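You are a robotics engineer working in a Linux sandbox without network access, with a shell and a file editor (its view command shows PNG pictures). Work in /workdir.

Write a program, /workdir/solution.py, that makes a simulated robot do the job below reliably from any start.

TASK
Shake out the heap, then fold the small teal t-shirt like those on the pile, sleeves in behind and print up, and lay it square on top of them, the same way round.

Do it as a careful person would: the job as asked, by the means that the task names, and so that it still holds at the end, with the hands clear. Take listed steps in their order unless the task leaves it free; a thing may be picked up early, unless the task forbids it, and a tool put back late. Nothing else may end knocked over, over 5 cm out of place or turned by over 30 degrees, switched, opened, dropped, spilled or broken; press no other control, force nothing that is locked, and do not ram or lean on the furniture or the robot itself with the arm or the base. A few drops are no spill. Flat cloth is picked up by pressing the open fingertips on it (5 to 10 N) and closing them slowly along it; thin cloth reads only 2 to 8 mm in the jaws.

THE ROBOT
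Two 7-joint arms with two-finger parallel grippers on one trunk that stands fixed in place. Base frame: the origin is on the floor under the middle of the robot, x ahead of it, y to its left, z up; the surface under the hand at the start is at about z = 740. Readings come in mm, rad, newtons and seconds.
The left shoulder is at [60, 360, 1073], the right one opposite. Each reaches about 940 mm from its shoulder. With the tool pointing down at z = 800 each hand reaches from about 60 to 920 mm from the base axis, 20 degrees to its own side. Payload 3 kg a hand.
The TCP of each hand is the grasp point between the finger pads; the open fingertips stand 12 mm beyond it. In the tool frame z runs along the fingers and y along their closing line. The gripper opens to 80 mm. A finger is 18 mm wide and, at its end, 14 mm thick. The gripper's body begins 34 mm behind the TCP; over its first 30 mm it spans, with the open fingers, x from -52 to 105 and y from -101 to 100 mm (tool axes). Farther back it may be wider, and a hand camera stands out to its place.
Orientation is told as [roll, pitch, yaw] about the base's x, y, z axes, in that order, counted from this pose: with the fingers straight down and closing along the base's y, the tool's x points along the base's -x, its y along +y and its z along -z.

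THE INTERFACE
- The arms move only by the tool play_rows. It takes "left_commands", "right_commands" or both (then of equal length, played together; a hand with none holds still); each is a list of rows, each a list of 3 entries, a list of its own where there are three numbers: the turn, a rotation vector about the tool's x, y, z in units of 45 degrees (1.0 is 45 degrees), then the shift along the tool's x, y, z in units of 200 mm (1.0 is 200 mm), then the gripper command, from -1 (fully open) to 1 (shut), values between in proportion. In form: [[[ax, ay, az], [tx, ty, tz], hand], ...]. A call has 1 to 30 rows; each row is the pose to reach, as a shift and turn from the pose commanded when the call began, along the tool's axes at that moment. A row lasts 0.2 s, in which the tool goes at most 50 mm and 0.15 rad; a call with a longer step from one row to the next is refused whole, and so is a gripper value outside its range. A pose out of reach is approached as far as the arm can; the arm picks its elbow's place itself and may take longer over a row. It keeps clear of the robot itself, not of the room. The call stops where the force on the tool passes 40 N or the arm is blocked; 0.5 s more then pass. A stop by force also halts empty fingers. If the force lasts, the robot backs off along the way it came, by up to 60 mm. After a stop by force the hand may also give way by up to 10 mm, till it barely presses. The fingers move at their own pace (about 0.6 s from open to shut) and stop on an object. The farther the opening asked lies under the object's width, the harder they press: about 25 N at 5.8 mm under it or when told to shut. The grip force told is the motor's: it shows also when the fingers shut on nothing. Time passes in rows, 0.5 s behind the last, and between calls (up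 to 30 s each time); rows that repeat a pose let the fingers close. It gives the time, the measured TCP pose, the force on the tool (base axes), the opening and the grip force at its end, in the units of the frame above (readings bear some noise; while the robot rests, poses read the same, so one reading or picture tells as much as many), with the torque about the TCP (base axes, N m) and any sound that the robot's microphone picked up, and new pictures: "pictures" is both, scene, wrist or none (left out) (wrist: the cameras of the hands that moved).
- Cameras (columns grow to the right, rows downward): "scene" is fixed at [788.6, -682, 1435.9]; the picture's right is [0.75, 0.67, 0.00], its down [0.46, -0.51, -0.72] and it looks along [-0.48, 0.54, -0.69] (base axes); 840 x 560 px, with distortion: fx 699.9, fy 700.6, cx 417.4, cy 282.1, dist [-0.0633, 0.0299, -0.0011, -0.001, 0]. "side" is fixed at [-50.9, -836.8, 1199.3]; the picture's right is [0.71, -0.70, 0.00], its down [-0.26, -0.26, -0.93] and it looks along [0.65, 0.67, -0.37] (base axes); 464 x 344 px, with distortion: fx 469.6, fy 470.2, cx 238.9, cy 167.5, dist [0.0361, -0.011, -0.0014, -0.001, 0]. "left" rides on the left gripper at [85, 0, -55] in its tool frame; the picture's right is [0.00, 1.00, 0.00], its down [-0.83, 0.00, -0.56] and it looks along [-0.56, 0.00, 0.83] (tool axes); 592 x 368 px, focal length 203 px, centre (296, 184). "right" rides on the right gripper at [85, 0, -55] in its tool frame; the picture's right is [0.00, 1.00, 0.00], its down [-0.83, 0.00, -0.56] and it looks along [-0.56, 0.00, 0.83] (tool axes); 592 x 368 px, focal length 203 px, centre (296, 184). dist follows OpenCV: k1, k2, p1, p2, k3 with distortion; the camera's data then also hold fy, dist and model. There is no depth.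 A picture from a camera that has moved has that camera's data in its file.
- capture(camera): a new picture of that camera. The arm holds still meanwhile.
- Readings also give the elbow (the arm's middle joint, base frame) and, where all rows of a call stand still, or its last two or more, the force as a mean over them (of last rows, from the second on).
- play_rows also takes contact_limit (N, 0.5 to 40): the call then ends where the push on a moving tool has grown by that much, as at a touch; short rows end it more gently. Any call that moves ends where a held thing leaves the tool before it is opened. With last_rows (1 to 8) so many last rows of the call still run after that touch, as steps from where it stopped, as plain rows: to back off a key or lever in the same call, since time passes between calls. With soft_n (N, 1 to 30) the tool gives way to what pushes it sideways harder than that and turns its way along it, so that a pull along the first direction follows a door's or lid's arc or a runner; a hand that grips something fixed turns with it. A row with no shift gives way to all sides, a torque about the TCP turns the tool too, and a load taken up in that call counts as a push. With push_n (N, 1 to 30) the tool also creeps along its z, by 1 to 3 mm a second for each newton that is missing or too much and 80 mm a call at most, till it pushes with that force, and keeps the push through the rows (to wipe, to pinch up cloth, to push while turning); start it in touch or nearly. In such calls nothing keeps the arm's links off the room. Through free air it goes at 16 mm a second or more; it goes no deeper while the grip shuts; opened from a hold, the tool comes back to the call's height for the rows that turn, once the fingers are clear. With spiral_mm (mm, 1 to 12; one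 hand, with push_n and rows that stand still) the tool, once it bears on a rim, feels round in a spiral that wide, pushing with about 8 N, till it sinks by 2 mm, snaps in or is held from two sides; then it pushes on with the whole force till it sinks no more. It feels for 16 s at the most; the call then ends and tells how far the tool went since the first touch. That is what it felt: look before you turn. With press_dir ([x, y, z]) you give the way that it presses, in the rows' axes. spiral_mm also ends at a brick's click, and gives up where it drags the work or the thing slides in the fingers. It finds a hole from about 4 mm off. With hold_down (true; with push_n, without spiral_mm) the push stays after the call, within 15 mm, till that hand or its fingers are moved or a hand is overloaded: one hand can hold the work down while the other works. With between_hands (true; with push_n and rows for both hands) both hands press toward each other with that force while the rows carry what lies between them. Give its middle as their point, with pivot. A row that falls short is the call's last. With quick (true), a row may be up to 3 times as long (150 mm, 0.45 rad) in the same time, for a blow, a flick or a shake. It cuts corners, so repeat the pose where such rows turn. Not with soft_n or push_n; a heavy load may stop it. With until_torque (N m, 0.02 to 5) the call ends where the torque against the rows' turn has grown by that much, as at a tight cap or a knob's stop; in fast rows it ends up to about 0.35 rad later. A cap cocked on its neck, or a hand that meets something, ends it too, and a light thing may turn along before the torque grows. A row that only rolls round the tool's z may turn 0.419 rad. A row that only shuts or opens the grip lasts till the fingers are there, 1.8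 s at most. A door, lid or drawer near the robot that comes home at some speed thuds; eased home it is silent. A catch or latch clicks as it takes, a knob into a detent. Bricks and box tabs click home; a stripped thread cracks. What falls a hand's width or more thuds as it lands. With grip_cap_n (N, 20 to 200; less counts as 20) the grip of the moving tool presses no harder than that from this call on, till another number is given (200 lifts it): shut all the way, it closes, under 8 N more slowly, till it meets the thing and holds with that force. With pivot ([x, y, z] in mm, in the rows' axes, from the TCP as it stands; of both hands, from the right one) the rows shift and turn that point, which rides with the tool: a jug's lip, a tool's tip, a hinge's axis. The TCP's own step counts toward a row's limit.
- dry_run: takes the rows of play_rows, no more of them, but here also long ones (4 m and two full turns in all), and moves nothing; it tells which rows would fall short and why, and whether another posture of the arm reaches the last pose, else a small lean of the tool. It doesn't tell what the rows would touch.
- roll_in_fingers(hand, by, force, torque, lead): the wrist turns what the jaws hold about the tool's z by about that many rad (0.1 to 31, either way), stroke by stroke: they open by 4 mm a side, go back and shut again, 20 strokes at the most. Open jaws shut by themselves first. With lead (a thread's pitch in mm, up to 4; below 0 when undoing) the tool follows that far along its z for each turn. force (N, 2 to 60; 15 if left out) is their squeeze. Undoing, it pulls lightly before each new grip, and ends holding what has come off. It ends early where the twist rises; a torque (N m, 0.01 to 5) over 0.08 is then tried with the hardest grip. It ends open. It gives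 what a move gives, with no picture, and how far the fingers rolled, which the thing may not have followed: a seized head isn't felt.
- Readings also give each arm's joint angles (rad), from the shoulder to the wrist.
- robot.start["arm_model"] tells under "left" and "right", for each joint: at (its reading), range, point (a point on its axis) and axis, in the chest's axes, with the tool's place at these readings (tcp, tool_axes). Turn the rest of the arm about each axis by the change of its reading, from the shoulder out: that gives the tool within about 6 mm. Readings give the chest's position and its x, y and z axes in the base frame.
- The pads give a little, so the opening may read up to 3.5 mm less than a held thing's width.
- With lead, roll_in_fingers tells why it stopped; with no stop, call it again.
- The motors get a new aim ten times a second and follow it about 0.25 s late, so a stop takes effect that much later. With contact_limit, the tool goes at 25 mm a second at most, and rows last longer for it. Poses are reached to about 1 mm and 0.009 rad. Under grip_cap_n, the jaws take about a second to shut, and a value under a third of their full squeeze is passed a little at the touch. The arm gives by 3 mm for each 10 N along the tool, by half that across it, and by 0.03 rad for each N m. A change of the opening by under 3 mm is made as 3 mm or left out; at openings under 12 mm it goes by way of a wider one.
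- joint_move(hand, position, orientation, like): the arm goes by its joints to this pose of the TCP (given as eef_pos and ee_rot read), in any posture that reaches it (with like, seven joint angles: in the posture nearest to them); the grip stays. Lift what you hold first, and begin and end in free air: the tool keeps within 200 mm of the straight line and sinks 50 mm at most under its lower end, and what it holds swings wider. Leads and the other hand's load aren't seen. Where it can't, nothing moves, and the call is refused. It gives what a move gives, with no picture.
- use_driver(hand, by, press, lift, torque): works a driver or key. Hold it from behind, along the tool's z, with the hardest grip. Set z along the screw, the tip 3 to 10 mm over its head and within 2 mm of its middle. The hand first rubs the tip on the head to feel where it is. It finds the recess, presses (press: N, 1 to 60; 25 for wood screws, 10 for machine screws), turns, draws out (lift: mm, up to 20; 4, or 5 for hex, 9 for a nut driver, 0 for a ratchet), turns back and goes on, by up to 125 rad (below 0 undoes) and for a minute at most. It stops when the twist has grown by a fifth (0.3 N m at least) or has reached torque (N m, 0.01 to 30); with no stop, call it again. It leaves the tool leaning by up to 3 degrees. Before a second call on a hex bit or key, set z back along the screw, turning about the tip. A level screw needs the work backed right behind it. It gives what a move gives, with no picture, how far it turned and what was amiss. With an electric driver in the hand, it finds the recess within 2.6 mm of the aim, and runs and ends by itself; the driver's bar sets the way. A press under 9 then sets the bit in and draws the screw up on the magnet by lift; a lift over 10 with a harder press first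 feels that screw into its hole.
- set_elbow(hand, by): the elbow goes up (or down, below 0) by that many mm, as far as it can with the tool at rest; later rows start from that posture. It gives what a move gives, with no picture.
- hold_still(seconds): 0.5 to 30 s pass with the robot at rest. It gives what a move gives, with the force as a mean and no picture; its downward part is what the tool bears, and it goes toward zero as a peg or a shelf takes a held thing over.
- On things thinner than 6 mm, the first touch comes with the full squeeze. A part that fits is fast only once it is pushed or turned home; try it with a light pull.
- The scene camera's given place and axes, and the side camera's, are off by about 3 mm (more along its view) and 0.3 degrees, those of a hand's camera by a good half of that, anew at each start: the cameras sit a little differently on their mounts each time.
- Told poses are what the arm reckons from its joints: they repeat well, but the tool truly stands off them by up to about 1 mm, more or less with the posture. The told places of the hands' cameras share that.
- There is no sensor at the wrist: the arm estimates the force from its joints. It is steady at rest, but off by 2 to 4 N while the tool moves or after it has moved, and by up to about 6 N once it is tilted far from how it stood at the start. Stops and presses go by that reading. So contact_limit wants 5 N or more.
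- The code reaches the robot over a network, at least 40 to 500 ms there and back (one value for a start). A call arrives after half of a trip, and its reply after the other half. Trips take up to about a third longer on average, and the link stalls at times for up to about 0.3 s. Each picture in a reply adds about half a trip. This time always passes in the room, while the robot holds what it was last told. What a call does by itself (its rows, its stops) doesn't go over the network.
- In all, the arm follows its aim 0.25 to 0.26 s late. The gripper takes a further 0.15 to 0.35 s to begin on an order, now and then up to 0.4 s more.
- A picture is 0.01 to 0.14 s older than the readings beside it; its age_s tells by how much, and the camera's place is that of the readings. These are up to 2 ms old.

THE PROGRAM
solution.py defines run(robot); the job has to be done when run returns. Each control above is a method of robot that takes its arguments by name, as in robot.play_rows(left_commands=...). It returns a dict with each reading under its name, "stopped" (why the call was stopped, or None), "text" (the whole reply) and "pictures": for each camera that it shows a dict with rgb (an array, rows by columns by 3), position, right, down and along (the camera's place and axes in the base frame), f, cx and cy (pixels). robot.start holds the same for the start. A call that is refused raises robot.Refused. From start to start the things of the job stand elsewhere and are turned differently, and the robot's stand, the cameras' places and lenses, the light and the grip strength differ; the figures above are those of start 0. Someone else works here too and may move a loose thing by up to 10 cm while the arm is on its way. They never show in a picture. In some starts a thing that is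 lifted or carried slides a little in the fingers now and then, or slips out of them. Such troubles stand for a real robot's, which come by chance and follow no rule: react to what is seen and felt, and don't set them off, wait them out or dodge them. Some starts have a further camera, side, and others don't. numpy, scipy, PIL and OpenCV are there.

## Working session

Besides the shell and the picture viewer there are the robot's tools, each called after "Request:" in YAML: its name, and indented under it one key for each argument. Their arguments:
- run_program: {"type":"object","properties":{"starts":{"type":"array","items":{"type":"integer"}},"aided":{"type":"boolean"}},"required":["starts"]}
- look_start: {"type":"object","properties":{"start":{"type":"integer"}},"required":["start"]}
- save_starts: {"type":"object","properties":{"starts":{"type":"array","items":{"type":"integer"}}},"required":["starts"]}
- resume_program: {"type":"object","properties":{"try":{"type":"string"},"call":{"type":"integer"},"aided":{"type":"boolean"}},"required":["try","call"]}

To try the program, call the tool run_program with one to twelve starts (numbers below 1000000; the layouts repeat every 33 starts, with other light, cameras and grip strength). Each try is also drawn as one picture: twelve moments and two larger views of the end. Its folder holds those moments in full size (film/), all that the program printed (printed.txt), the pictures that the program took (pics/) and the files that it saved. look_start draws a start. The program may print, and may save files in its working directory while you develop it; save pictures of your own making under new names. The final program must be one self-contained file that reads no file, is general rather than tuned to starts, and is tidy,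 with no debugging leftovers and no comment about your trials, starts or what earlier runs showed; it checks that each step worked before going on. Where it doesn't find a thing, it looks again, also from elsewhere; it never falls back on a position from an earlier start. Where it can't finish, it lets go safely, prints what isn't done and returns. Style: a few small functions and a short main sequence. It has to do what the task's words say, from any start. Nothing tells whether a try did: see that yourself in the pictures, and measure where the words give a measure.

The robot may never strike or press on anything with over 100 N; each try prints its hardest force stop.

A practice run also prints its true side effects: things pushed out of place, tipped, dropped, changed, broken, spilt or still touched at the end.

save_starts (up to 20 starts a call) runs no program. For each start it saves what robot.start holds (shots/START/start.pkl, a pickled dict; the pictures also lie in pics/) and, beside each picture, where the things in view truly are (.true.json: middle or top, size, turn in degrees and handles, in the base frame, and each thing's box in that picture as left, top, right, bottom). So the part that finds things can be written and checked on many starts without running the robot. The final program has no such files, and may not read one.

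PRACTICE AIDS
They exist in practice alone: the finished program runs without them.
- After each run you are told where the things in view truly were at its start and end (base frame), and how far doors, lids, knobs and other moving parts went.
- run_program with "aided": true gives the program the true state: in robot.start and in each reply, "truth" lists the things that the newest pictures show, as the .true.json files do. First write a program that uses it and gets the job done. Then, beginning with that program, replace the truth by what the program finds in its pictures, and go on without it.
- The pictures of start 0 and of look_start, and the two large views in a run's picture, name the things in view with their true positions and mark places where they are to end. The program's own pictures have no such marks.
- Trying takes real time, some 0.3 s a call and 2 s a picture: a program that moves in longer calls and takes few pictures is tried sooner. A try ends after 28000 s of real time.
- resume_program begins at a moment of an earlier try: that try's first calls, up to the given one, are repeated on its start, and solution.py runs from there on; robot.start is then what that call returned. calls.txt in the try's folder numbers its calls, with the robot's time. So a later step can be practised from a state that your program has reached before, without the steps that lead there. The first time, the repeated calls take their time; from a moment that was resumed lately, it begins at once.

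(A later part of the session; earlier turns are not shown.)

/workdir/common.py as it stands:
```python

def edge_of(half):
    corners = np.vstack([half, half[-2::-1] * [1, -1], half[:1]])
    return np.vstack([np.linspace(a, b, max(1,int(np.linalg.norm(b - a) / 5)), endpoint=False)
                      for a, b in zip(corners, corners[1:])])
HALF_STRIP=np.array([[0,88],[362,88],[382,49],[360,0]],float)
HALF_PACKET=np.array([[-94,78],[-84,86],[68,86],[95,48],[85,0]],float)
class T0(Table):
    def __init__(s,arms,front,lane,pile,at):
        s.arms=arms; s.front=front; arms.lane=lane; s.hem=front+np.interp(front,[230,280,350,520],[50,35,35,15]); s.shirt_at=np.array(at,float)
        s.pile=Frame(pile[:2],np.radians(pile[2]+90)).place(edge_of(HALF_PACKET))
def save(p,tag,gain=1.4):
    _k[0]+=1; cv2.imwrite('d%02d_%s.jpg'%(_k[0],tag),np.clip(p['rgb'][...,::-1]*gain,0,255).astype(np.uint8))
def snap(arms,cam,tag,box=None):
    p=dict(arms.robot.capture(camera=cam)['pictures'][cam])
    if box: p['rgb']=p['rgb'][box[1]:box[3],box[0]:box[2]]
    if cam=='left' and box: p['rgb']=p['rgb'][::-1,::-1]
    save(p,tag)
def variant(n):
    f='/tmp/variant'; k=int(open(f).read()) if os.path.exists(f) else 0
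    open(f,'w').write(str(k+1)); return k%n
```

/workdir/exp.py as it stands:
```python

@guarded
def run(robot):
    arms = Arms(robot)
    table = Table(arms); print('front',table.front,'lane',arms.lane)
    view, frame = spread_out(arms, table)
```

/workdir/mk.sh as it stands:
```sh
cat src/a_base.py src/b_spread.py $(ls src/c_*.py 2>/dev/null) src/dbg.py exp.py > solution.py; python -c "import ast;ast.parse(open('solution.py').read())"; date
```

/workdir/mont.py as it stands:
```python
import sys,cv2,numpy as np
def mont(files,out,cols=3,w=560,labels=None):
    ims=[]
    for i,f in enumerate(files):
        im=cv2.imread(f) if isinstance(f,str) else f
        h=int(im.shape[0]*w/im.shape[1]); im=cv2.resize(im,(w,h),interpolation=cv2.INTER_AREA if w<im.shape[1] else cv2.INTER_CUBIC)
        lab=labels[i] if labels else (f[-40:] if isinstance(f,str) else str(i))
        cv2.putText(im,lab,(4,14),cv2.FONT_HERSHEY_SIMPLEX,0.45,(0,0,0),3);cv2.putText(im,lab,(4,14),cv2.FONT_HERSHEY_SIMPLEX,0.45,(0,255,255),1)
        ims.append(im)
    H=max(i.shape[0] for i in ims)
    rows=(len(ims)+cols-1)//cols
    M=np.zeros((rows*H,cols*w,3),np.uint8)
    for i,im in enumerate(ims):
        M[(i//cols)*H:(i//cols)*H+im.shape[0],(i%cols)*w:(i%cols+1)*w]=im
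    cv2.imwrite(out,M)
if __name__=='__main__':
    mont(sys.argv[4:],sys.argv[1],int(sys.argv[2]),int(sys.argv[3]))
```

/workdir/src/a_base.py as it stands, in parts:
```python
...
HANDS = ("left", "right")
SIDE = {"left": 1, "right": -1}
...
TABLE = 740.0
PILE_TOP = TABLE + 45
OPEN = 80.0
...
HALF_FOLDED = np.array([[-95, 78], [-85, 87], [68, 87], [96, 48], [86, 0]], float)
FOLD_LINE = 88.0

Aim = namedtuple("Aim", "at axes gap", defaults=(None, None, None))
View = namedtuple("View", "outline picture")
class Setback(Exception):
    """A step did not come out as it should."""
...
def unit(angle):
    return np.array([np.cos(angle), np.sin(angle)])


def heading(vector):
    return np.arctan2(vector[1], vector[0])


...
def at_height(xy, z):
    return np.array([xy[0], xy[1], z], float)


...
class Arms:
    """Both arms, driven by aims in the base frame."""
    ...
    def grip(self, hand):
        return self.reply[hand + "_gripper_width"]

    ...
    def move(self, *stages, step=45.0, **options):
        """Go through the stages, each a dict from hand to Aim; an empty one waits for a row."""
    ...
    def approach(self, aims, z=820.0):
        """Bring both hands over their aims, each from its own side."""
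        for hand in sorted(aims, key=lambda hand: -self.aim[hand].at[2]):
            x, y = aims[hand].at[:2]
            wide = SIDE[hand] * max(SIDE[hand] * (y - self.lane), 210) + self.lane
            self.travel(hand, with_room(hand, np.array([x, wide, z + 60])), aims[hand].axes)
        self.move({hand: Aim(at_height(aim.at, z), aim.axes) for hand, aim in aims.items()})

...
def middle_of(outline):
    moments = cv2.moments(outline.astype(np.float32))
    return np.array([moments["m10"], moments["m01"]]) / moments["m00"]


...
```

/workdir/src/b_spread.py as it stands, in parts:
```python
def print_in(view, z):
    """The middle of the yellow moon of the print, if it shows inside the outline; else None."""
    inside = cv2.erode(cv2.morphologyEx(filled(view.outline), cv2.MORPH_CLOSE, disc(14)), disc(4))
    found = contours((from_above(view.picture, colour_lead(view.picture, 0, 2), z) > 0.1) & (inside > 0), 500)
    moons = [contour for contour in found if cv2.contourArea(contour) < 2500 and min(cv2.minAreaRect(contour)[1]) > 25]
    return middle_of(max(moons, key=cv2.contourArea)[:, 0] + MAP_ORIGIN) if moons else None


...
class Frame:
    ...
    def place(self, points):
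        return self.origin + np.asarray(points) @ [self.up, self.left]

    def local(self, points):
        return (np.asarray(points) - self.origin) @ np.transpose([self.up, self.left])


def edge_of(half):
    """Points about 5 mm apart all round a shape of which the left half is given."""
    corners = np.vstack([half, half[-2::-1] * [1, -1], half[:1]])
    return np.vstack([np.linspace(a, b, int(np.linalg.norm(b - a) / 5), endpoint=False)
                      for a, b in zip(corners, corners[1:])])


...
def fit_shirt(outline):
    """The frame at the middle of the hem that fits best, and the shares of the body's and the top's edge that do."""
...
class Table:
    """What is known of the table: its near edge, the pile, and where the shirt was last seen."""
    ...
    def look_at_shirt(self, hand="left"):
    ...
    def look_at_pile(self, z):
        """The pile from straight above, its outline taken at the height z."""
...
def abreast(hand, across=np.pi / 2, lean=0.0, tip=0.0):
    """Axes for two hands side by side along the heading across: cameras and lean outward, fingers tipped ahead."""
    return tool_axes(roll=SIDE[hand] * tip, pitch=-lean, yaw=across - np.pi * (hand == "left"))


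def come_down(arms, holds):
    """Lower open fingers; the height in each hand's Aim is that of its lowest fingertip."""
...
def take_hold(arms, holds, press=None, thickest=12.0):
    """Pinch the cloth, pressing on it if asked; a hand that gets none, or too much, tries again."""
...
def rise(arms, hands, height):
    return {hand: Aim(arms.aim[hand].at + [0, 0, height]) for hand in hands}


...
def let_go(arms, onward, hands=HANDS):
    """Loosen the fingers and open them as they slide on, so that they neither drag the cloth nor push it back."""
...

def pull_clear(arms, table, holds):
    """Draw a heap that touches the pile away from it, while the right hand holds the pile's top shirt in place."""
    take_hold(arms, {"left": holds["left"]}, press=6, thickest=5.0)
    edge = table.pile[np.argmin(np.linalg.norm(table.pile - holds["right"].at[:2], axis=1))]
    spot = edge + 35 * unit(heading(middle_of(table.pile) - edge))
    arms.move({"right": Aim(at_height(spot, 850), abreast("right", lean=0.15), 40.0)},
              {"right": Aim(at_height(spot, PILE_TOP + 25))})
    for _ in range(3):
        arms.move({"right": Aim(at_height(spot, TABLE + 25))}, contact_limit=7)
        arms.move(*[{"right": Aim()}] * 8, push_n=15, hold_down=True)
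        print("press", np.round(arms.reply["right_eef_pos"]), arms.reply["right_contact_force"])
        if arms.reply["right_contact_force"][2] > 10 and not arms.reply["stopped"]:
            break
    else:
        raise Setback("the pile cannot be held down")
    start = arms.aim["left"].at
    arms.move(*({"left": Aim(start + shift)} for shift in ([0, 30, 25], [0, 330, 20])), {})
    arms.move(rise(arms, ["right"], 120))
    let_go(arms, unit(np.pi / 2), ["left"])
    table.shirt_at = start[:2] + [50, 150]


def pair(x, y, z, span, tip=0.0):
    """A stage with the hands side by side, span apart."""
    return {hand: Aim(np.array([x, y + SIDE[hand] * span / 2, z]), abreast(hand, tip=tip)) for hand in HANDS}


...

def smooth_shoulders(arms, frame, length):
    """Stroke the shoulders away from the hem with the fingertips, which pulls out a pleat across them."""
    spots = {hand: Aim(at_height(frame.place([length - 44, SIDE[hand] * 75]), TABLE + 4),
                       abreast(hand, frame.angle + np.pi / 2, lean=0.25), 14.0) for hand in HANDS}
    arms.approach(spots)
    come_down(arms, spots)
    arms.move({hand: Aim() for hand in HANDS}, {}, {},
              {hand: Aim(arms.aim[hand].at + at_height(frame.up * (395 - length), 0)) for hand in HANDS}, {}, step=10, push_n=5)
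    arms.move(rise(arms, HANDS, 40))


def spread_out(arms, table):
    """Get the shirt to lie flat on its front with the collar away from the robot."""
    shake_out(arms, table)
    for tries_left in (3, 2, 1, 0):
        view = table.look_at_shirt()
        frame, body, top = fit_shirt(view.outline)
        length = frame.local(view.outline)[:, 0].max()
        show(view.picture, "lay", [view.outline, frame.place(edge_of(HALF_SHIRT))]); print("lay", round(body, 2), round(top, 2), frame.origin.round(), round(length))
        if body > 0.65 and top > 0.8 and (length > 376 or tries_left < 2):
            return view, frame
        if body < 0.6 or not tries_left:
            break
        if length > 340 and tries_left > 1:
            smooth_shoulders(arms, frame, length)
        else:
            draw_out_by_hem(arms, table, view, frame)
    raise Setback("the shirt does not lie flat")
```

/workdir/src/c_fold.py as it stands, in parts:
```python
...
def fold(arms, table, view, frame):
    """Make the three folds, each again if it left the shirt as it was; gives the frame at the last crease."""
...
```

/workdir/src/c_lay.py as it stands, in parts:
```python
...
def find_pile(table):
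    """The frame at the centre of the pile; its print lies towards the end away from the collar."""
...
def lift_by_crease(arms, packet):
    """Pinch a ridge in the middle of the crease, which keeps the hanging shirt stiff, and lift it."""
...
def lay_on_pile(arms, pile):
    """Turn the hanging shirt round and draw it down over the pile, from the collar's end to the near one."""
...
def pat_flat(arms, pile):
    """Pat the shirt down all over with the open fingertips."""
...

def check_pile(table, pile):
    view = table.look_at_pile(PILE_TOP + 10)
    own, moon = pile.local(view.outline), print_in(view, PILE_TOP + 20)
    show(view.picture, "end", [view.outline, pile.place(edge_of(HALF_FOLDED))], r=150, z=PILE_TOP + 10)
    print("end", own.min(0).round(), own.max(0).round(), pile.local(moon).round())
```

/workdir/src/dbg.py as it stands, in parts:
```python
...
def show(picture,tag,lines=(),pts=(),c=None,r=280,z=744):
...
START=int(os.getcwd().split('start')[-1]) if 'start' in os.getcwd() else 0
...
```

View /workdir/tmp/a.png

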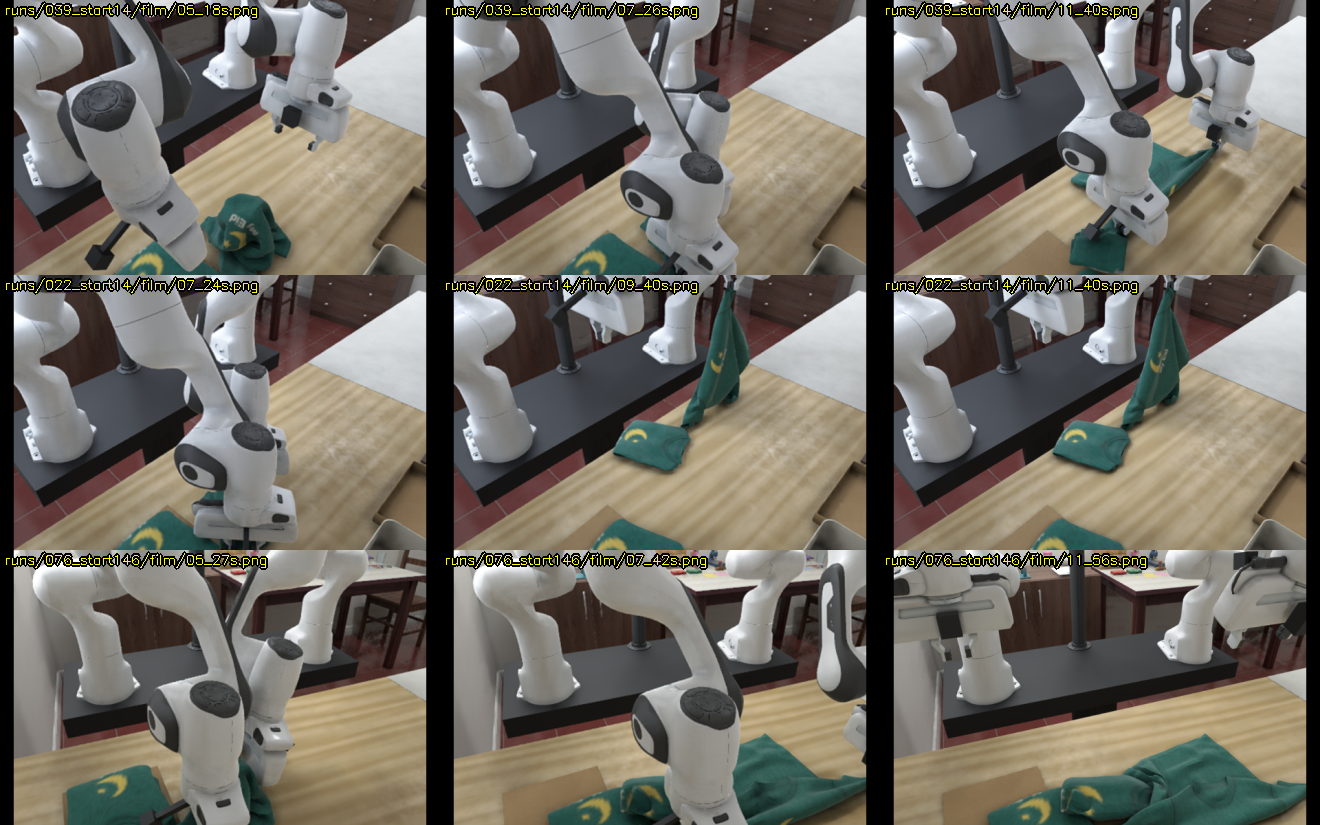

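```bash
cd /workdir && sed -n 14,24p runs/080_start179/calls.txt | tr '\n' ';'; (cat common.py; cat <<'EOF'

@guarded
def run(robot):
    arms = Arms(robot)
    table = T0(arms,279,31,(543,-388,-86),(566,-187))
    L=arms.aim["left"]; R=arms.aim["right"]; print(L.at,R.at,arms.grip("left"))
    spot=np.array([596,-322.])
    ax=abreast("right",lean=0.15)
    arms.move({"right":Aim(at_height(spot,850),ax,24.0)},{"right":Aim(at_height(spot,PILE_TOP+25))})
    arms.move({"right":Aim(at_height(spot,TABLE+25))},contact_limit=7); print(arms.reply['right_eef_pos'],arms.reply['right_contact_force'])
    for k in range(8):
        arms.move(rise(arms,["right"],-2),{},{}); print(arms.reply['right_eef_pos'],arms.reply['right_contact_force'])
        if arms.reply['right_contact_force'][2]>18: break
    p=arms.aim["left"].at
    arms.move({"left":Aim(p+[0,30,25])},{"left":Aim(p+[40,220,20])},{})
    print(arms.reply['left_contact_force'])
    for k in range(10):
        arms.move({"left":Aim(arms.aim["left"].at+[0,14,0])},{},{},step=7)
        print(np.round(arms.reply['left_eef_pos']),arms.reply['left_contact_force'],arms.grip("left"),arms.reply['right_contact_force'])
    arms.move(rise(arms,["right"],120)); snap(arms,"right","c"); snap(arms,"scene","a",(0,150,840,560))
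EOF
) > exp.py; sh mk.sh
```

```text
14 22.5 s capture;15 23.0 s capture;16 25.8 s play_rows;17 28.6 s play_rows;18 30.1 s play_rows;19 31.8 s play_rows;20 34.3 s play_rows;21 36.9 s play_rows;22 38.4 s play_rows;23 40.4 s play_rows;24 42.1 s play_rows;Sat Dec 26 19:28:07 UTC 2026
```

Request:
resume_program:
  try: "080_start179"
  call: 17

```text
start 179: the program ran to its end; ended at 65 s after 24 calls; force stops 1, the hardest at 40 N; side effects: eid tee is still touched; picture: runs/081_start179/film.png
truly, at the start (base frame, mm): small teal t-shirt middle [566.0, -187.0, 774.0], its own corners (two of the hem, then the upper outer ends) [[664.0, -159.0, 743.0], [572.0, -152.0, 741.0], [500.0, -113.0, 744.0], [597.0, -284.0, 746.0]], the middle of its top edge [470.0, -224.0, 751.0], 23% lying open; folded teal t-shirt middle [543.0, -388.0, 774.0], turned -86.0 degrees; folded teal t-shirt middle [548.0, -381.0, 754.0], turned -88.0 degrees; shirt board middle [547.0, -384.0, 742.0], turned -87.0 degrees; gift tray middle [922.0, 115.0, 755.0], turned -90.0 degrees; cream basket middle [932.0, -195.0, 785.0], turned -90.0 degrees; wooden greeting tag middle [824.0, 365.0, 769.0], turned -90.0 degrees
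truly, at the end (base frame, mm): small teal t-shirt middle [567.0, 13.0, 755.0], its own corners (two of the hem, then the upper outer ends) [[627.0, -133.0, 746.0], [602.0, -33.0, 741.0], [545.0, 248.0, 766.0], [523.0, -182.0, 741.0]], the middle of its top edge [448.0, 33.0, 742.0], 50% lying open; folded teal t-shirt middle [541.0, -398.0, 774.0], turned -84.0 degrees; folded teal t-shirt middle [547.0, -384.0, 754.0], turned -87.0 degrees; shirt board middle [547.0, -385.0, 742.0], turned -87.0 degrees; wooden greeting tag middle [824.0, 365.0, 769.0], turned -90.0 degrees; flowered tea towel middle [854.0, -541.0, 760.0], its own corners [[974.0, -544.0, 741.0], [892.0, -489.0, 741.0], [737.0, -589.0, 741.0], [823.0, -488.0, 769.0]], 17% lying open; cream basket middle [932.0, -195.0, 785.0], turned -90.0 degrees; posy block middle [912.0, 365.0, 766.0], turned -90.0 degrees; gift tray middle [922.0, 115.0, 755.0], turned -90.0 degrees; posy board middle [922.0, 365.0, 756.0], turned -90.0 degrees
[ 504.8 -123.9  756.3] [ 629.1 -253.1  850.4] 2.7
[596.3, -321.9, 798.1] [-0.4, -0.3, 0.8]
[596.3, -322.1, 796.6] [-1.0, -0.5, 2.7]
[596.3, -322.0, 794.8] [0.6, -1.5, 4.2]
[596.8, -322.0, 794.0] [-0.8, -0.8, 4.7]
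[596.6, -322.0, 792.9] [-0.1, 0.7, 5.8]
  [7] STOP stopped in row 3 (right hand): the force on the tool passed its limit at 40 N (the readings are from after the
[596.3, -322.4, 794.2] [0.9, -0.3, 2.1]
[596.9, -322.6, 792.3] [-0.4, -1.8, 10.0]
[596.6, -322.9, 791.3] [-0.8, 0.1, 11.8]
[597.1, -322.6, 791.0] [-1.6, 0.1, 15.2]
[-0.7, -0.9, 1.4]
[545. 110. 777.] [-1.0, -1.5, -0.8] 2.7 [-0.7, 0.3, 15.2]
[545. 124. 778.] [0.3, -1.4, 1.1] 2.7 [-0.6, 0.2, 15.0]
[545. 138. 778.] [-0.8, -1.5, 0.2] 2.7 [-0.4, 0.3, 15.1]
[545. 152. 777.] [-0.2, -0.9, 1.0] 2.7 [-0.2, 0.2, 14.9]
[545. 166. 777.] [-1.7, -0.8, 0.7] 2.7 [-0.1, 0.3, 14.9]
[545. 179. 778.] [0.1, -0.3, 0.0] 2.7 [-0.2, 0.4, 14.9]
[545. 194. 778.] [0.4, -0.3, 0.5] 2.7 [-0.1, 0.4, 15.0]
[545. 208. 777.] [-0.5, -0.4, -0.5] 2.7 [0.0, 0.5, 14.9]
[545. 221. 778.] [-0.5, -2.3, -0.9] 2.7 [0.0, 0.4, 15.0]
[545. 235. 778.] [-0.7, -1.2, -0.9] 2.7 [0.1, 0.4, 15.0]
```

```bash
cd /workdir && python mont.py tmp/a.png 4 340 runs/080_start152/d0[2-4]_lay.jpg runs/080_start121/d03_lay.jpg runs/080_start153/d0[2-4]_lay.jpg runs/080_start143/d03_lay.jpg; cat runs/080_start153/calls.txt | tr '\n' ';' | cut -c1-1500
```

```text
1 1.5 s joint_move;2 3.3 s joint_move;3 3.4 s capture;4 6.0 s joint_move;5 8.4 s joint_move;6 8.5 s capture;7 10.3 s joint_move;8 10.5 s capture;9 14.5 s joint_move;10 17.0 s joint_move;11 17.1 s capture;12 17.3 s capture;13 19.1 s play_rows;14 19.2 s capture;15 19.4 s capture;16 21.9 s play_rows;17 24.6 s play_rows;18 28.0 s play_rows;19 31.9 s play_rows;20 32.8 s play_rows;21 34.7 s play_rows;22 38.9 s play_rows;23 40.7 s play_rows;24 43.0 s play_rows;25 44.4 s play_rows;26 47.4 s joint_move;27 51.9 s joint_move;28 53.6 s play_rows;29 53.7 s capture;30 57.5 s joint_move;31 60.2 s joint_move;32 61.5 s play_rows;33 63.3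 s play_rows;34 64.8 s play_rows;35 68.4 s play_rows;36 71.8 s play_rows;37 73.2 s play_rows;38 75.1 s play_rows;39 77.4 s play_rows;40 79.1 s play_rows;41 82.6 s joint_move;42 86.9 s joint_move;43 88.5 s play_rows;44 88.7 s capture;45 92.6 s joint_move;46 95.8 s joint_move;47 97.2 s play_rows;48 99.1 s play_rows;49 101.3 s play_rows;50 102.3 s play_rows;51 104.5 s play_rows;52 107.5 s joint_move;53 109.0 s play_rows;54 112.4 s joint_move;55 114.0 s play_rows;56 114.1 s capture;
```

View /workdir/tmp/a.png

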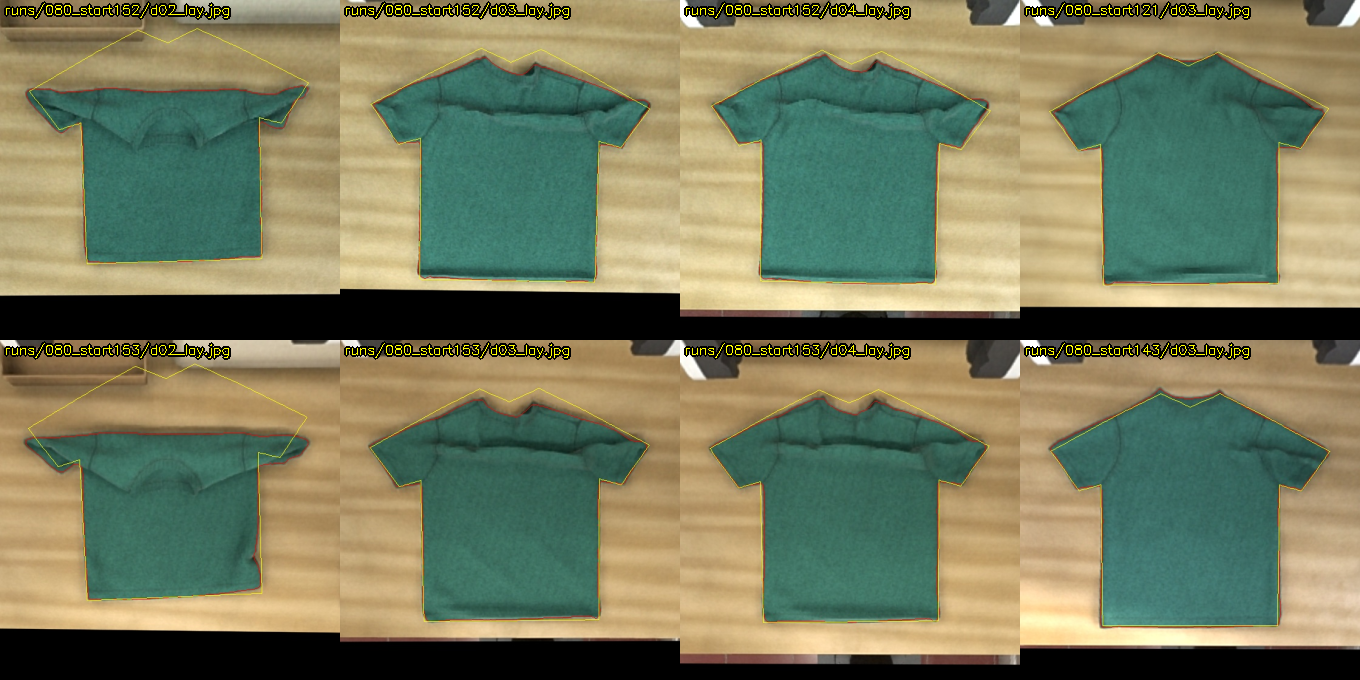

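```bash
cd /workdir && python - <<'EOF'
p='src/b_spread.py'; s=open(p).read()
a=s.index('def smooth_shoulders'); b=s.index('def spread_out')
s=s[:a]+'''def smooth_shoulders(arms, frame):
    """Pull out the pleat that the fallen-over top leaves: set the fingertips on either side of it and spread them."""
    spots = {hand: Aim(at_height(frame.place([279, SIDE[hand] * 75]), TABLE + 4),
                       abreast(hand, frame.angle + np.pi / 2, lean=0.25), 54.0) for hand in HANDS}
    arms.approach(spots)
    come_down(arms, spots)
    arms.move({hand: Aim() for hand in HANDS}, {}, {},
              *({hand: Aim(arms.aim[hand].at + at_height(frame.up * (gap - 54) / 2, 0), gap=gap) for hand in HANDS}
                for gap in (61.0, 68.0, 74.0, OPEN)), {}, {}, push_n=6)
    arms.move(rise(arms, HANDS, 40))


'''+s[b:]
s=s.replace("smooth_shoulders(arms, frame, length)","smooth_shoulders(arms, frame)")
a=s.index('def pull_clear'); b=s.index('def pair(')
s=s[:a]+'''def bear_down(arms, hand, force):
    """Lower the hand in small steps till it presses with that force."""
    for _ in range(12):
        if arms.reply[hand + "_contact_force"][2] > force:
            return
        arms.move(rise(arms, [hand], -2), {}, {})
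    raise Setback("the hand finds nothing to press on")


def pull_clear(arms, table, holds):
    """Draw a heap that touches the pile slowly away from it, while the right hand holds the pile in place."""
    take_hold(arms, {"left": holds["left"]}, press=6, thickest=5.0)
    edge = table.pile[np.argmin(np.linalg.norm(table.pile - holds["right"].at[:2], axis=1))]
    spot = edge + 24 * unit(heading(middle_of(table.pile) - edge))
    arms.move({"right": Aim(at_height(spot, 850), abreast("right", lean=0.15), 24.0)},
              {"right": Aim(at_height(spot, PILE_TOP + 25))})
    arms.move({"right": Aim(at_height(spot, TABLE + 25))}, contact_limit=7)
    start = arms.aim["left"].at
    for distance in range(26, 365, 26):
        bear_down(arms, "right", 13)
        arms.move({"left": Aim(start + [distance / 9, distance, 20])}, step=7)
    print("press", np.round(arms.reply["right_eef_pos"]), arms.reply["right_contact_force"])
    arms.move(rise(arms, ["right"], 120))
    let_go(arms, unit(np.pi / 2), ["left"])
    table.shirt_at = start[:2] + [60, 170]


'''+s[b:]
open(p,'w').write(s)
EOF
(cat common.py; cat <<'EOF'

@guarded
def run(robot):
    arms = Arms(robot)
    table = T0(arms,330,74,(576,-337,-94),(550,76)) if START==153 else T0(arms,383,14,(679,-405,-101),(600,20))
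    for k in range(3):
        view = table.look_at_shirt()
        frame, body, top = fit_shirt(view.outline)
        length = frame.local(view.outline)[:, 0].max()
        show(view.picture, "lay", [view.outline, frame.place(edge_of(HALF_SHIRT))]); print("lay", round(body, 2), round(top, 2), frame.origin.round(), round(length))
        if k<2: smooth_shoulders(arms, frame)
EOF
) > exp.py; sh mk.sh; sed -n 38,48p runs/080_start152/calls.txt | tr '\n' ';'
```

```text
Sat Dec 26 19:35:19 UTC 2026
38 81.0 s play_rows;39 82.4 s play_rows;40 84.4 s play_rows;41 86.2 s play_rows;42 88.0 s play_rows;43 90.9 s joint_move;44 94.9 s joint_move;45 96.7 s play_rows;46 97.1 s capture;47 101.3 s joint_move;48 104.4 s joint_move;
```

Request:
resume_program:
  try: "080_start153"
  call: 43

```text
start 153: the program ran to its end; ended at 137 s after 24 calls; force stops 0; side effects: none; picture: runs/082_start153/film.png
truly, at the start (base frame, mm): small teal t-shirt middle [508.0, -84.0, 774.0], its own corners (two of the hem, then the upper outer ends) [[595.0, -30.0, 743.0], [504.0, -49.0, 741.0], [424.0, -30.0, 744.0], [564.0, -169.0, 741.0]], the middle of its top edge [426.0, -146.0, 751.0], 23% lying open; folded teal t-shirt middle [576.0, -337.0, 774.0], turned -94.0 degrees; folded teal t-shirt middle [581.0, -332.0, 754.0], turned -96.0 degrees; shirt board middle [581.0, -333.0, 742.0], turned -95.0 degrees
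truly, at the end (base frame, mm): small teal t-shirt middle [568.0, 82.0, 743.0], its own corners (two of the hem, then the upper outer ends) [[380.0, -53.0, 749.0], [374.0, 223.0, 742.0], [663.0, 301.0, 749.0], [651.0, -126.0, 753.0]], the middle of its top edge [736.0, 82.0, 742.0], 95% lying open; folded teal t-shirt middle [576.0, -337.0, 774.0], turned -94.0 degrees; folded teal t-shirt middle [581.0, -332.0, 754.0], turned -96.0 degrees; shirt board middle [581.0, -333.0, 742.0], turned -95.0 degrees
lay 1.0 0.65 [362.  76.] 364
lay 1.0 1.0 [364.  77.] 380
lay 1.0 1.0 [369.  79.] 383
```

```bash
cd /workdir && python mont.py tmp/a.png 3 400 runs/082_start153/d0*_lay.jpg
```

```text
(no output)
```

View /workdir/tmp/a.png

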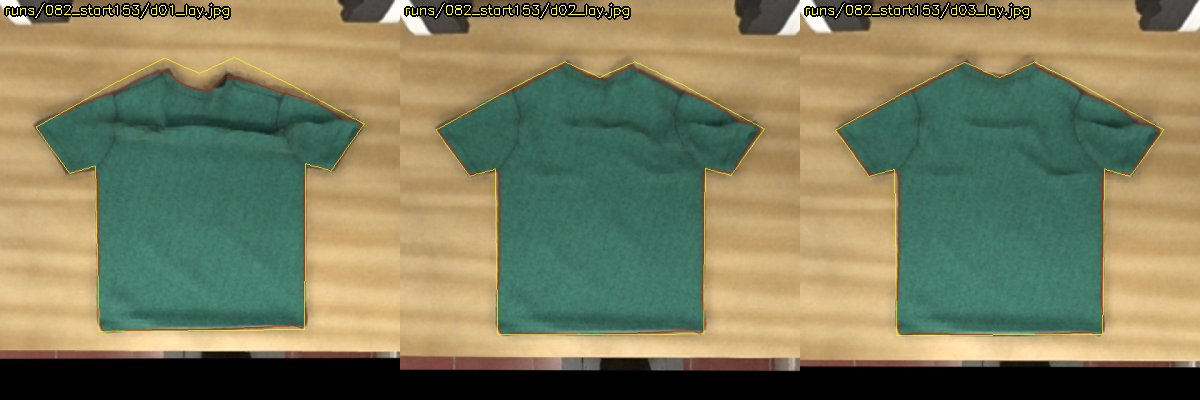

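```bash
cd /workdir && python - <<'EOF'
p='src/c_lay.py'; s=open(p).read()
a=s.index('def check_pile')
s=s[:a]+'''def check_pile(table, pile):
    """The shirt must not stand out over the pile, and its print must lie where that of the one below does."""
    view = table.look_at_pile(PILE_TOP + 10)
    own, moon = pile.local(view.outline), print_in(view, PILE_TOP + 20)
    show(view.picture, "end", [view.outline, pile.place(edge_of(HALF_FOLDED))], r=150, z=PILE_TOP + 10)
    print("end", own.min(0).round(), own.max(0).round(), moon is not None and pile.local(moon).round())
    if (np.abs(own).max(0) > np.abs(HALF_FOLDED).max(0) + 25).any() or moon is None \\
            or np.abs(pile.local(moon) - MOON).max() > 25:
        raise Setback("the shirt does not lie square on the pile")


def stack(arms, table, packet):
    pile = find_pile(table)
    lift_by_crease(arms, packet)
    lay_on_pile(arms, pile)
    pat_flat(arms, pile)
    check_pile(table, pile)
'''
open(p,'w').write(s)
p='src/a_base.py'; s=open(p).read()
s=s.replace("FOLD_LINE = 88.0\n","FOLD_LINE = 88.0\nMOON = np.array([-57.0, 10.0])\n")
open(p,'w').write(s)
EOF
cat > exp_full.py <<'EOF'

@guarded
def run(robot):
    arms = Arms(robot)
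    table = Table(arms); print('front',table.front,'lane',arms.lane)
    view, frame = spread_out(arms, table)
    stack(arms, table, fold(arms, table, view, frame))
EOF
cp exp_full.py exp.py; sh mk.sh
```

```text
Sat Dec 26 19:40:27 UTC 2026
```

Request:
run_program:
  starts: [179,212,172,178,161,185,186,187]

```text
start 179: the program ran to its end; ended at 332 s after 152 calls; force stops 0; side effects: none; picture: runs/083_start179/film.png
truly, at the start (base frame, mm): small teal t-shirt middle [566.0, -187.0, 774.0], its own corners (two of the hem, then the upper outer ends) [[664.0, -159.0, 743.0], [572.0, -152.0, 741.0], [500.0, -113.0, 744.0], [597.0, -284.0, 746.0]], the middle of its top edge [470.0, -224.0, 751.0], 23% lying open; folded teal t-shirt middle [543.0, -388.0, 774.0], turned -86.0 degrees; folded teal t-shirt middle [548.0, -381.0, 754.0], turned -88.0 degrees; shirt board middle [547.0, -384.0, 742.0], turned -87.0 degrees; gift tray middle [922.0, 115.0, 755.0], turned -90.0 degrees; cream basket middle [932.0, -195.0, 785.0], turned -90.0 degrees; wooden greeting tag middle [824.0, 365.0, 769.0], turned -90.0 degrees
truly, at the end (base frame, mm): small teal t-shirt middle [533.0, -386.0, 795.0], its own corners (two of the hem, then the upper outer ends) [[628.0, -299.0, 788.0], [655.0, -426.0, 795.0], [537.0, -351.0, 797.0], [536.0, -418.0, 790.0]], the middle of its top edge [621.0, -385.0, 791.0], 30% lying open; folded teal t-shirt middle [547.0, -385.0, 774.0], turned -82.0 degrees; folded teal t-shirt middle [551.0, -385.0, 754.0], turned -89.0 degrees; shirt board middle [549.0, -385.0, 742.0], turned -87.0 degrees; flowered tea towel middle [854.0, -541.0, 760.0], its own corners [[974.0, -544.0, 741.0],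 [892.0, -489.0, 741.0], [737.0, -589.0, 741.0], [823.0, -488.0, 769.0]], 17% lying open
front 281.0 lane 28.0
grip 2.4; press [ 590. -322.  790.] [0.0, 0.3, 17.3]
grip 3.0 2.7; span0 402 span 430 [3.0, 2.7]
lay 1.0 0.0 [425.  23.] 280
grip 2.4 2.7; hem 109 280 273
lay 1.0 1.0 [312.  31.] 382
far left grip 2.7 2.4;    widths [87 89 89 87 84] 1.0
far left grip 2.4 2.1;    widths [84 86 84 82 80] [92 95 95 93 94] 1.0
strip 89 391
grip 3.9 2.7; packet 93 205 0.91
pile [ 544. -385.] -84 [-58.   9.]
grip 9.0; end [-100.  -95.] [106.  98.] [-62.  10.]

start 212: the program ran to its end; ended at 86 s after 57 calls; force stops 2, the hardest at 40 N; side effects: pile board was pushed out of place; eid pile is still touched; picture: runs/083_start212/film.png
truly, at the start (base frame, mm): small teal t-shirt middle [566.0, -187.0, 774.0], its own corners (two of the hem, then the upper outer ends) [[664.0, -159.0, 743.0], [572.0, -152.0, 741.0], [500.0, -112.0, 744.0], [598.0, -283.0, 746.0]], the middle of its top edge [470.0, -224.0, 751.0], 23% lying open; folded teal t-shirt middle [543.0, -388.0, 775.0], turned -86.0 degrees; folded teal t-shirt middle [548.0, -381.0, 754.0], turned -88.0 degrees; shirt board middle [548.0, -384.0, 742.0], turned -87.0 degrees
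truly, at the end (base frame, mm): small teal t-shirt middle [582.0, 5.0, 753.0], its own corners (two of the hem, then the upper outer ends) [[651.0, -155.0, 744.0], [613.0, -45.0, 741.0], [540.0, 249.0, 751.0], [547.0, -180.0, 741.0]], the middle of its top edge [483.0, 31.0, 742.0], 47% lying open; folded teal t-shirt middle [538.0, -294.0, 754.0], turned -64.0 degrees; folded teal t-shirt middle [541.0, -334.0, 774.0], turned -76.0 degrees; shirt board middle [545.0, -327.0, 742.0], turned -80.0 degrees; gift tray middle [922.0, 115.0, 755.0], turned -90.0 degrees
front 283.0 lane 30.0
grip 2.2;   [27] STOP stopped in row 2 (right hand): the force on the tool passed its limit at 40 N (the readings are from after the
press [ 593. -317.  791.] [-2.4, 5.7, 14.0]
  [57] STOP stopped in row 4 (right hand): the force on the tool passed its limit at 40 N (the readings are from after the
FAIL Setback('stopped in row 4 (right hand): the force on the tool passed its limit at 40 N (the readings are from after the stop); the commanded pose is now the measured one') ['spread_out', 'shake_out', 'take_hold', 'come_down', 'move'] call 57

start 172: the program ran to its end; ended at 311 s after 154 calls; force stops 0; side effects: none; picture: runs/083_start172/film.png
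truly, at the start (base frame, mm): small teal t-shirt middle [688.0, -91.0, 774.0], its own corners (two of the hem, then the upper outer ends) [[787.0, -65.0, 743.0], [695.0, -56.0, 741.0], [624.0, -15.0, 744.0], [716.0, -188.0, 745.0]], the middle of its top edge [591.0, -126.0, 751.0], 23% lying open; folded teal t-shirt middle [602.0, -294.0, 774.0], turned -84.0 degrees; folded teal t-shirt middle [608.0, -286.0, 754.0], turned -87.0 degrees; shirt board middle [607.0, -290.0, 742.0], turned -85.0 degrees
truly, at the end (base frame, mm): small teal t-shirt middle [589.0, -294.0, 796.0], its own corners (two of the hem, then the upper outer ends) [[697.0, -255.0, 799.0], [698.0, -320.0, 796.0], [593.0, -256.0, 798.0], [584.0, -336.0, 794.0]], the middle of its top edge [663.0, -293.0, 796.0], 27% lying open; folded teal t-shirt middle [604.0, -294.0, 774.0], turned -84.0 degrees; folded teal t-shirt middle [609.0, -287.0, 754.0], turned -87.0 degrees; shirt board middle [608.0, -290.0, 742.0], turned -85.0 degrees
front 428.0 lane 121.0
grip 2.7; press [ 662. -236.  791.] [0.6, -0.5, 15.9]
grip 3.0 2.3; span0 401 span 429 [3.0, 2.3]
lay 1.0 0.0 [575. 123.] 281
grip 2.5 2.5; hem 121 281 265
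lay 1.0 1.0 [447. 122.] 379
far left grip 2.5 2.3;    widths [83 85 86 87 88] 1.0
far left grip 2.3 2.3;    widths [73 78 81 82 85] [94 96 94 88 87] 1.0
strip 87 382
grip 3.6 3.0; packet 88 199 0.9
pile [ 603. -293.] -86 [-57.   7.]
grip 9.1; end [-96. -90.] [98. 89.] [-60.  18.]

start 178: the program ran to its end; ended at 314 s after 164 calls; force stops 0; side effects: none; picture: runs/083_start178/film.png
truly, at the start (base frame, mm): small teal t-shirt middle [617.0, -76.0, 774.0], its own corners (two of the hem, then the upper outer ends) [[719.0, -72.0, 743.0], [630.0, -43.0, 741.0], [570.0, 12.0, 744.0], [623.0, -177.0, 741.0]], the middle of its top edge [514.0, -90.0, 751.0], 23% lying open; folded teal t-shirt middle [555.0, -304.0, 774.0], turned -89.0 degrees; folded teal t-shirt middle [561.0, -299.0, 754.0], turned -92.0 degrees; shirt board middle [560.0, -300.0, 742.0], turned -91.0 degrees; gift tray middle [972.0, 215.0, 755.0], turned -90.0 degrees
truly, at the end (base frame, mm): small teal t-shirt middle [547.0, -308.0, 795.0], its own corners (two of the hem, then the upper outer ends) [[652.0, -276.0, 793.0], [653.0, -377.0, 794.0], [557.0, -274.0, 798.0], [534.0, -340.0, 792.0]], the middle of its top edge [634.0, -319.0, 802.0], 27% lying open; folded teal t-shirt middle [557.0, -304.0, 774.0], turned -89.0 degrees; folded teal t-shirt middle [563.0, -299.0, 754.0], turned -92.0 degrees; shirt board middle [561.0, -301.0, 742.0], turned -91.0 degrees; flowered tea towel middle [904.0, -441.0, 760.0], its own corners [[1024.0, -444.0, 741.0], [942.0, -389.0, 741.0], [787.0, -489.0, 741.0], [873.0, -388.0, 769.0]], 17% lying open
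front 332.0 lane 107.0
grip 3.7; press [ 600. -239.  791.] [-1.0, -1.7, 16.1]
grip 4.1 3.1; span0 405 span 432 [4.1, 3.1]
lay 1.0 0.0 [475. 107.] 284
grip 2.6 3.1; hem 108 284 272
lay 1.0 1.0 [362. 106.] 373
lay 1.0 1.0 [367. 107.] 386
far left grip 3.7 2.4;    widths [85 89 89 89 89] 1.0
far left grip 2.7 3.1;    widths [80 87 87 88 88] [92 91 91 88 89] 1.0
strip 89 385
grip 3.1 2.7; packet 90 203 0.92
pile [ 555. -306.] -91 [-57.  11.]
grip 9.0; end [-96. -94.] [100.  91.] [-54.  20.]

start 161: the program ran to its end; ended at 83 s after 76 calls; force stops 0; side effects: none; picture: runs/083_start161/film.png
truly, at the start (base frame, mm): small teal t-shirt middle [540.0, -131.0, 774.0], its own corners (two of the hem, then the upper outer ends) [[634.0, -91.0, 743.0], [541.0, -95.0, 741.0], [465.0, -65.0, 744.0], [581.0, -224.0, 741.0]], the middle of its top edge [449.0, -179.0, 751.0], 23% lying open; folded teal t-shirt middle [493.0, -361.0, 774.0], turned -79.0 degrees; folded teal t-shirt middle [498.0, -352.0, 754.0], turned -81.0 degrees; shirt board middle [497.0, -357.0, 742.0], turned -80.0 degrees
truly, at the end (base frame, mm): small teal t-shirt middle [530.0, 65.0, 755.0], its own corners (two of the hem, then the upper outer ends) [[585.0, -80.0, 743.0], [561.0, 29.0, 741.0], [504.0, 298.0, 752.0], [506.0, -126.0, 741.0]], the middle of its top edge [413.0, 84.0, 742.0], 50% lying open; folded teal t-shirt middle [494.0, -362.0, 774.0], turned -79.0 degrees; folded teal t-shirt middle [499.0, -352.0, 754.0], turned -81.0 degrees; shirt board middle [498.0, -357.0, 742.0], turned -80.0 degrees; wooden greeting tag middle [824.0, 415.0, 769.0], turned -90.0 degrees
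front 280.0 lane 58.0
grip 2.2; press [ 537. -293.  791.] [-0.9, 0.4, 15.0]
FAIL Setback('the heap does not lie still') ['spread_out', 'shake_out', 'holds_at_ends'] call 76

start 185: the program ran to its end; ended at 307 s after 127 calls; force stops 0; side effects: none; picture: runs/083_start185/film.png
truly, at the start (base frame, mm): small teal t-shirt middle [630.0, -130.0, 774.0], its own corners (two of the hem, then the upper outer ends) [[715.0, -74.0, 743.0], [625.0, -95.0, 741.0], [545.0, -78.0, 744.0], [687.0, -214.0, 741.0]], the middle of its top edge [549.0, -194.0, 751.0], 23% lying open; folded teal t-shirt middle [679.0, -405.0, 774.0], turned -101.0 degrees; folded teal t-shirt middle [683.0, -401.0, 754.0], turned -104.0 degrees; shirt board middle [684.0, -402.0, 742.0], turned -102.0 degrees
truly, at the end (base frame, mm): small teal t-shirt middle [671.0, -406.0, 796.0], its own corners (two of the hem, then the upper outer ends) [[778.0, -389.0, 793.0], [760.0, -465.0, 790.0], [678.0, -385.0, 799.0], [668.0, -437.0, 793.0]], the middle of its top edge [763.0, -434.0, 791.0], 27% lying open; folded teal t-shirt middle [679.0, -405.0, 774.0], turned -101.0 degrees; folded teal t-shirt middle [684.0, -401.0, 754.0], turned -104.0 degrees; shirt board middle [685.0, -402.0, 742.0], turned -102.0 degrees; flowered tea towel middle [954.0, -491.0, 760.0], its own corners [[1074.0, -494.0, 741.0], [992.0, -439.0, 741.0], [837.0, -539.0, 741.0], [923.0, -438.0, 769.0]], 17% lying open
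front 380.0 lane 17.0
grip 2.4 2.0; span0 183 span 431 [2.4, 2.0]
lay 1.0 0.0 [529.   3.] 282
grip 2.6 2.4; hem 117 282 270
lay 1.0 0.81 [405.  20.] 367
lay 1.0 1.0 [405.  21.] 384
far left grip 6.3 2.5;    widths [86 87 86 85 84] 1.0
far right grip 2.3 2.4;    widths [75 80 83 83 83] [91 92 92 90 92] 1.0
strip 87 386
grip 2.9 2.9; packet 90 196 0.91
pile [ 681. -405.] -102 [-58.  11.]
grip 8.5; end [-94. -96.] [98. 87.] [-46.  11.]

start 186: the program ran to its end; ended at 279 s after 127 calls; force stops 0; side effects: none; picture: runs/083_start186/film.png
truly, at the start (base frame, mm): small teal t-shirt middle [508.0, -84.0, 774.0], its own corners (two of the hem, then the upper outer ends) [[595.0, -30.0, 743.0], [504.0, -49.0, 741.0], [424.0, -31.0, 744.0], [564.0, -169.0, 741.0]], the middle of its top edge [426.0, -146.0, 751.0], 23% lying open; folded teal t-shirt middle [575.0, -337.0, 774.0], turned -94.0 degrees; folded teal t-shirt middle [581.0, -332.0, 754.0], turned -96.0 degrees; shirt board middle [581.0, -334.0, 742.0], turned -95.0 degrees
truly, at the end (base frame, mm): small teal t-shirt middle [570.0, -332.0, 796.0], its own corners (two of the hem, then the upper outer ends) [[689.0, -302.0, 792.0], [657.0, -412.0, 784.0], [552.0, -315.0, 796.0], [528.0, -348.0, 793.0]], the middle of its top edge [657.0, -337.0, 797.0], 27% lying open; folded teal t-shirt middle [576.0, -337.0, 774.0], turned -94.0 degrees; folded teal t-shirt middle [581.0, -332.0, 754.0], turned -96.0 degrees; shirt board middle [581.0, -334.0, 742.0], turned -95.0 degrees; flowered tea towel middle [904.0, -441.0, 760.0], its own corners [[1024.0, -444.0, 741.0], [942.0, -389.0, 741.0], [787.0, -489.0, 741.0], [873.0, -388.0, 769.0]], 17% lying open
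front 333.0 lane 76.0
grip 2.5 2.9; span0 180 span 431 [2.5, 2.6]
lay 0.99 0.0 [481.  63.] 286
grip 2.7 3.2; hem 113 286 280
lay 1.0 0.7 [363.  79.] 367
lay 1.0 1.0 [365.  79.] 384
far left grip 3.6 2.1;    widths [100  98  94  88  85] 1.0
far left grip 3.5 2.3;    widths [93 93 90 85 83] [92 96 95 93 92] 1.0
strip 92 390
grip 4.9 3.6; packet 95 214 0.95
pile [ 576. -336.] -95 [-57.   9.]
grip 9.1; end [-89. -89.] [109.  95.] [-52.  20.]

start 187: the program ran to its end; ended at 261 s after 116 calls; force stops 0; side effects: none; picture: runs/083_start187/film.png
truly, at the start (base frame, mm): small teal t-shirt middle [505.0, -82.0, 774.0], its own corners (two of the hem, then the upper outer ends) [[589.0, -24.0, 743.0], [499.0, -47.0, 741.0], [418.0, -32.0, 744.0], [564.0, -165.0, 741.0]], the middle of its top edge [425.0, -147.0, 751.0], 23% lying open; folded teal t-shirt middle [510.0, -351.0, 774.0], turned -104.0 degrees; folded teal t-shirt middle [515.0, -348.0, 754.0], turned -106.0 degrees; shirt board middle [516.0, -349.0, 742.0], turned -105.0 degrees
truly, at the end (base frame, mm): small teal t-shirt middle [504.0, -352.0, 796.0], its own corners (two of the hem, then the upper outer ends) [[611.0, -324.0, 808.0], [593.0, -429.0, 796.0], [527.0, -317.0, 801.0], [498.0, -395.0, 796.0]], the middle of its top edge [591.0, -374.0, 792.0], 27% lying open; folded teal t-shirt middle [511.0, -351.0, 774.0], turned -104.0 degrees; folded teal t-shirt middle [515.0, -348.0, 754.0], turned -106.0 degrees; shirt board middle [516.0, -349.0, 742.0], turned -105.0 degrees; flowered tea towel middle [804.0, -441.0, 760.0], its own corners [[924.0, -444.0, 741.0], [842.0, -388.0, 741.0], [688.0, -488.0, 741.0], [773.0, -387.0, 769.0]], 17% lying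 open
front 232.0 lane 69.0
grip 2.3 2.3; span0 187 span 428 [2.3, 2.3]
lay 1.0 0.0 [383.  52.] 276
grip 2.3 2.6; hem 102 276 268
lay 1.0 1.0 [276.  69.] 377
far left grip 4.7 2.3;    widths [90 92 89 88 86] 1.0
far left grip 3.9 2.6;    widths [79 84 84 86 85] [91 90 86 82 78] 1.0
strip 85 377
grip 4.2 1.8; packet 90 201 0.91
pile [ 508. -353.] -105 [-57.  10.]
grip 9.1; end [-93. -93.] [104.  86.] [-51.  15.]
```

```bash
cd /workdir && python mont.py tmp/a.png 4 330 runs/083_start179/d*_pile.jpg runs/083_start{179,172,178,185,186,187}/d*_end.jpg runs/083_start186/d*_packet.jpg runs/083_start161/d02_heap.jpg $(ls runs/083_start161/pics/*_left.png | tail -2) $(ls runs/083_start161/pics/*_right.png | tail -1)
```

```text
(no output)
```

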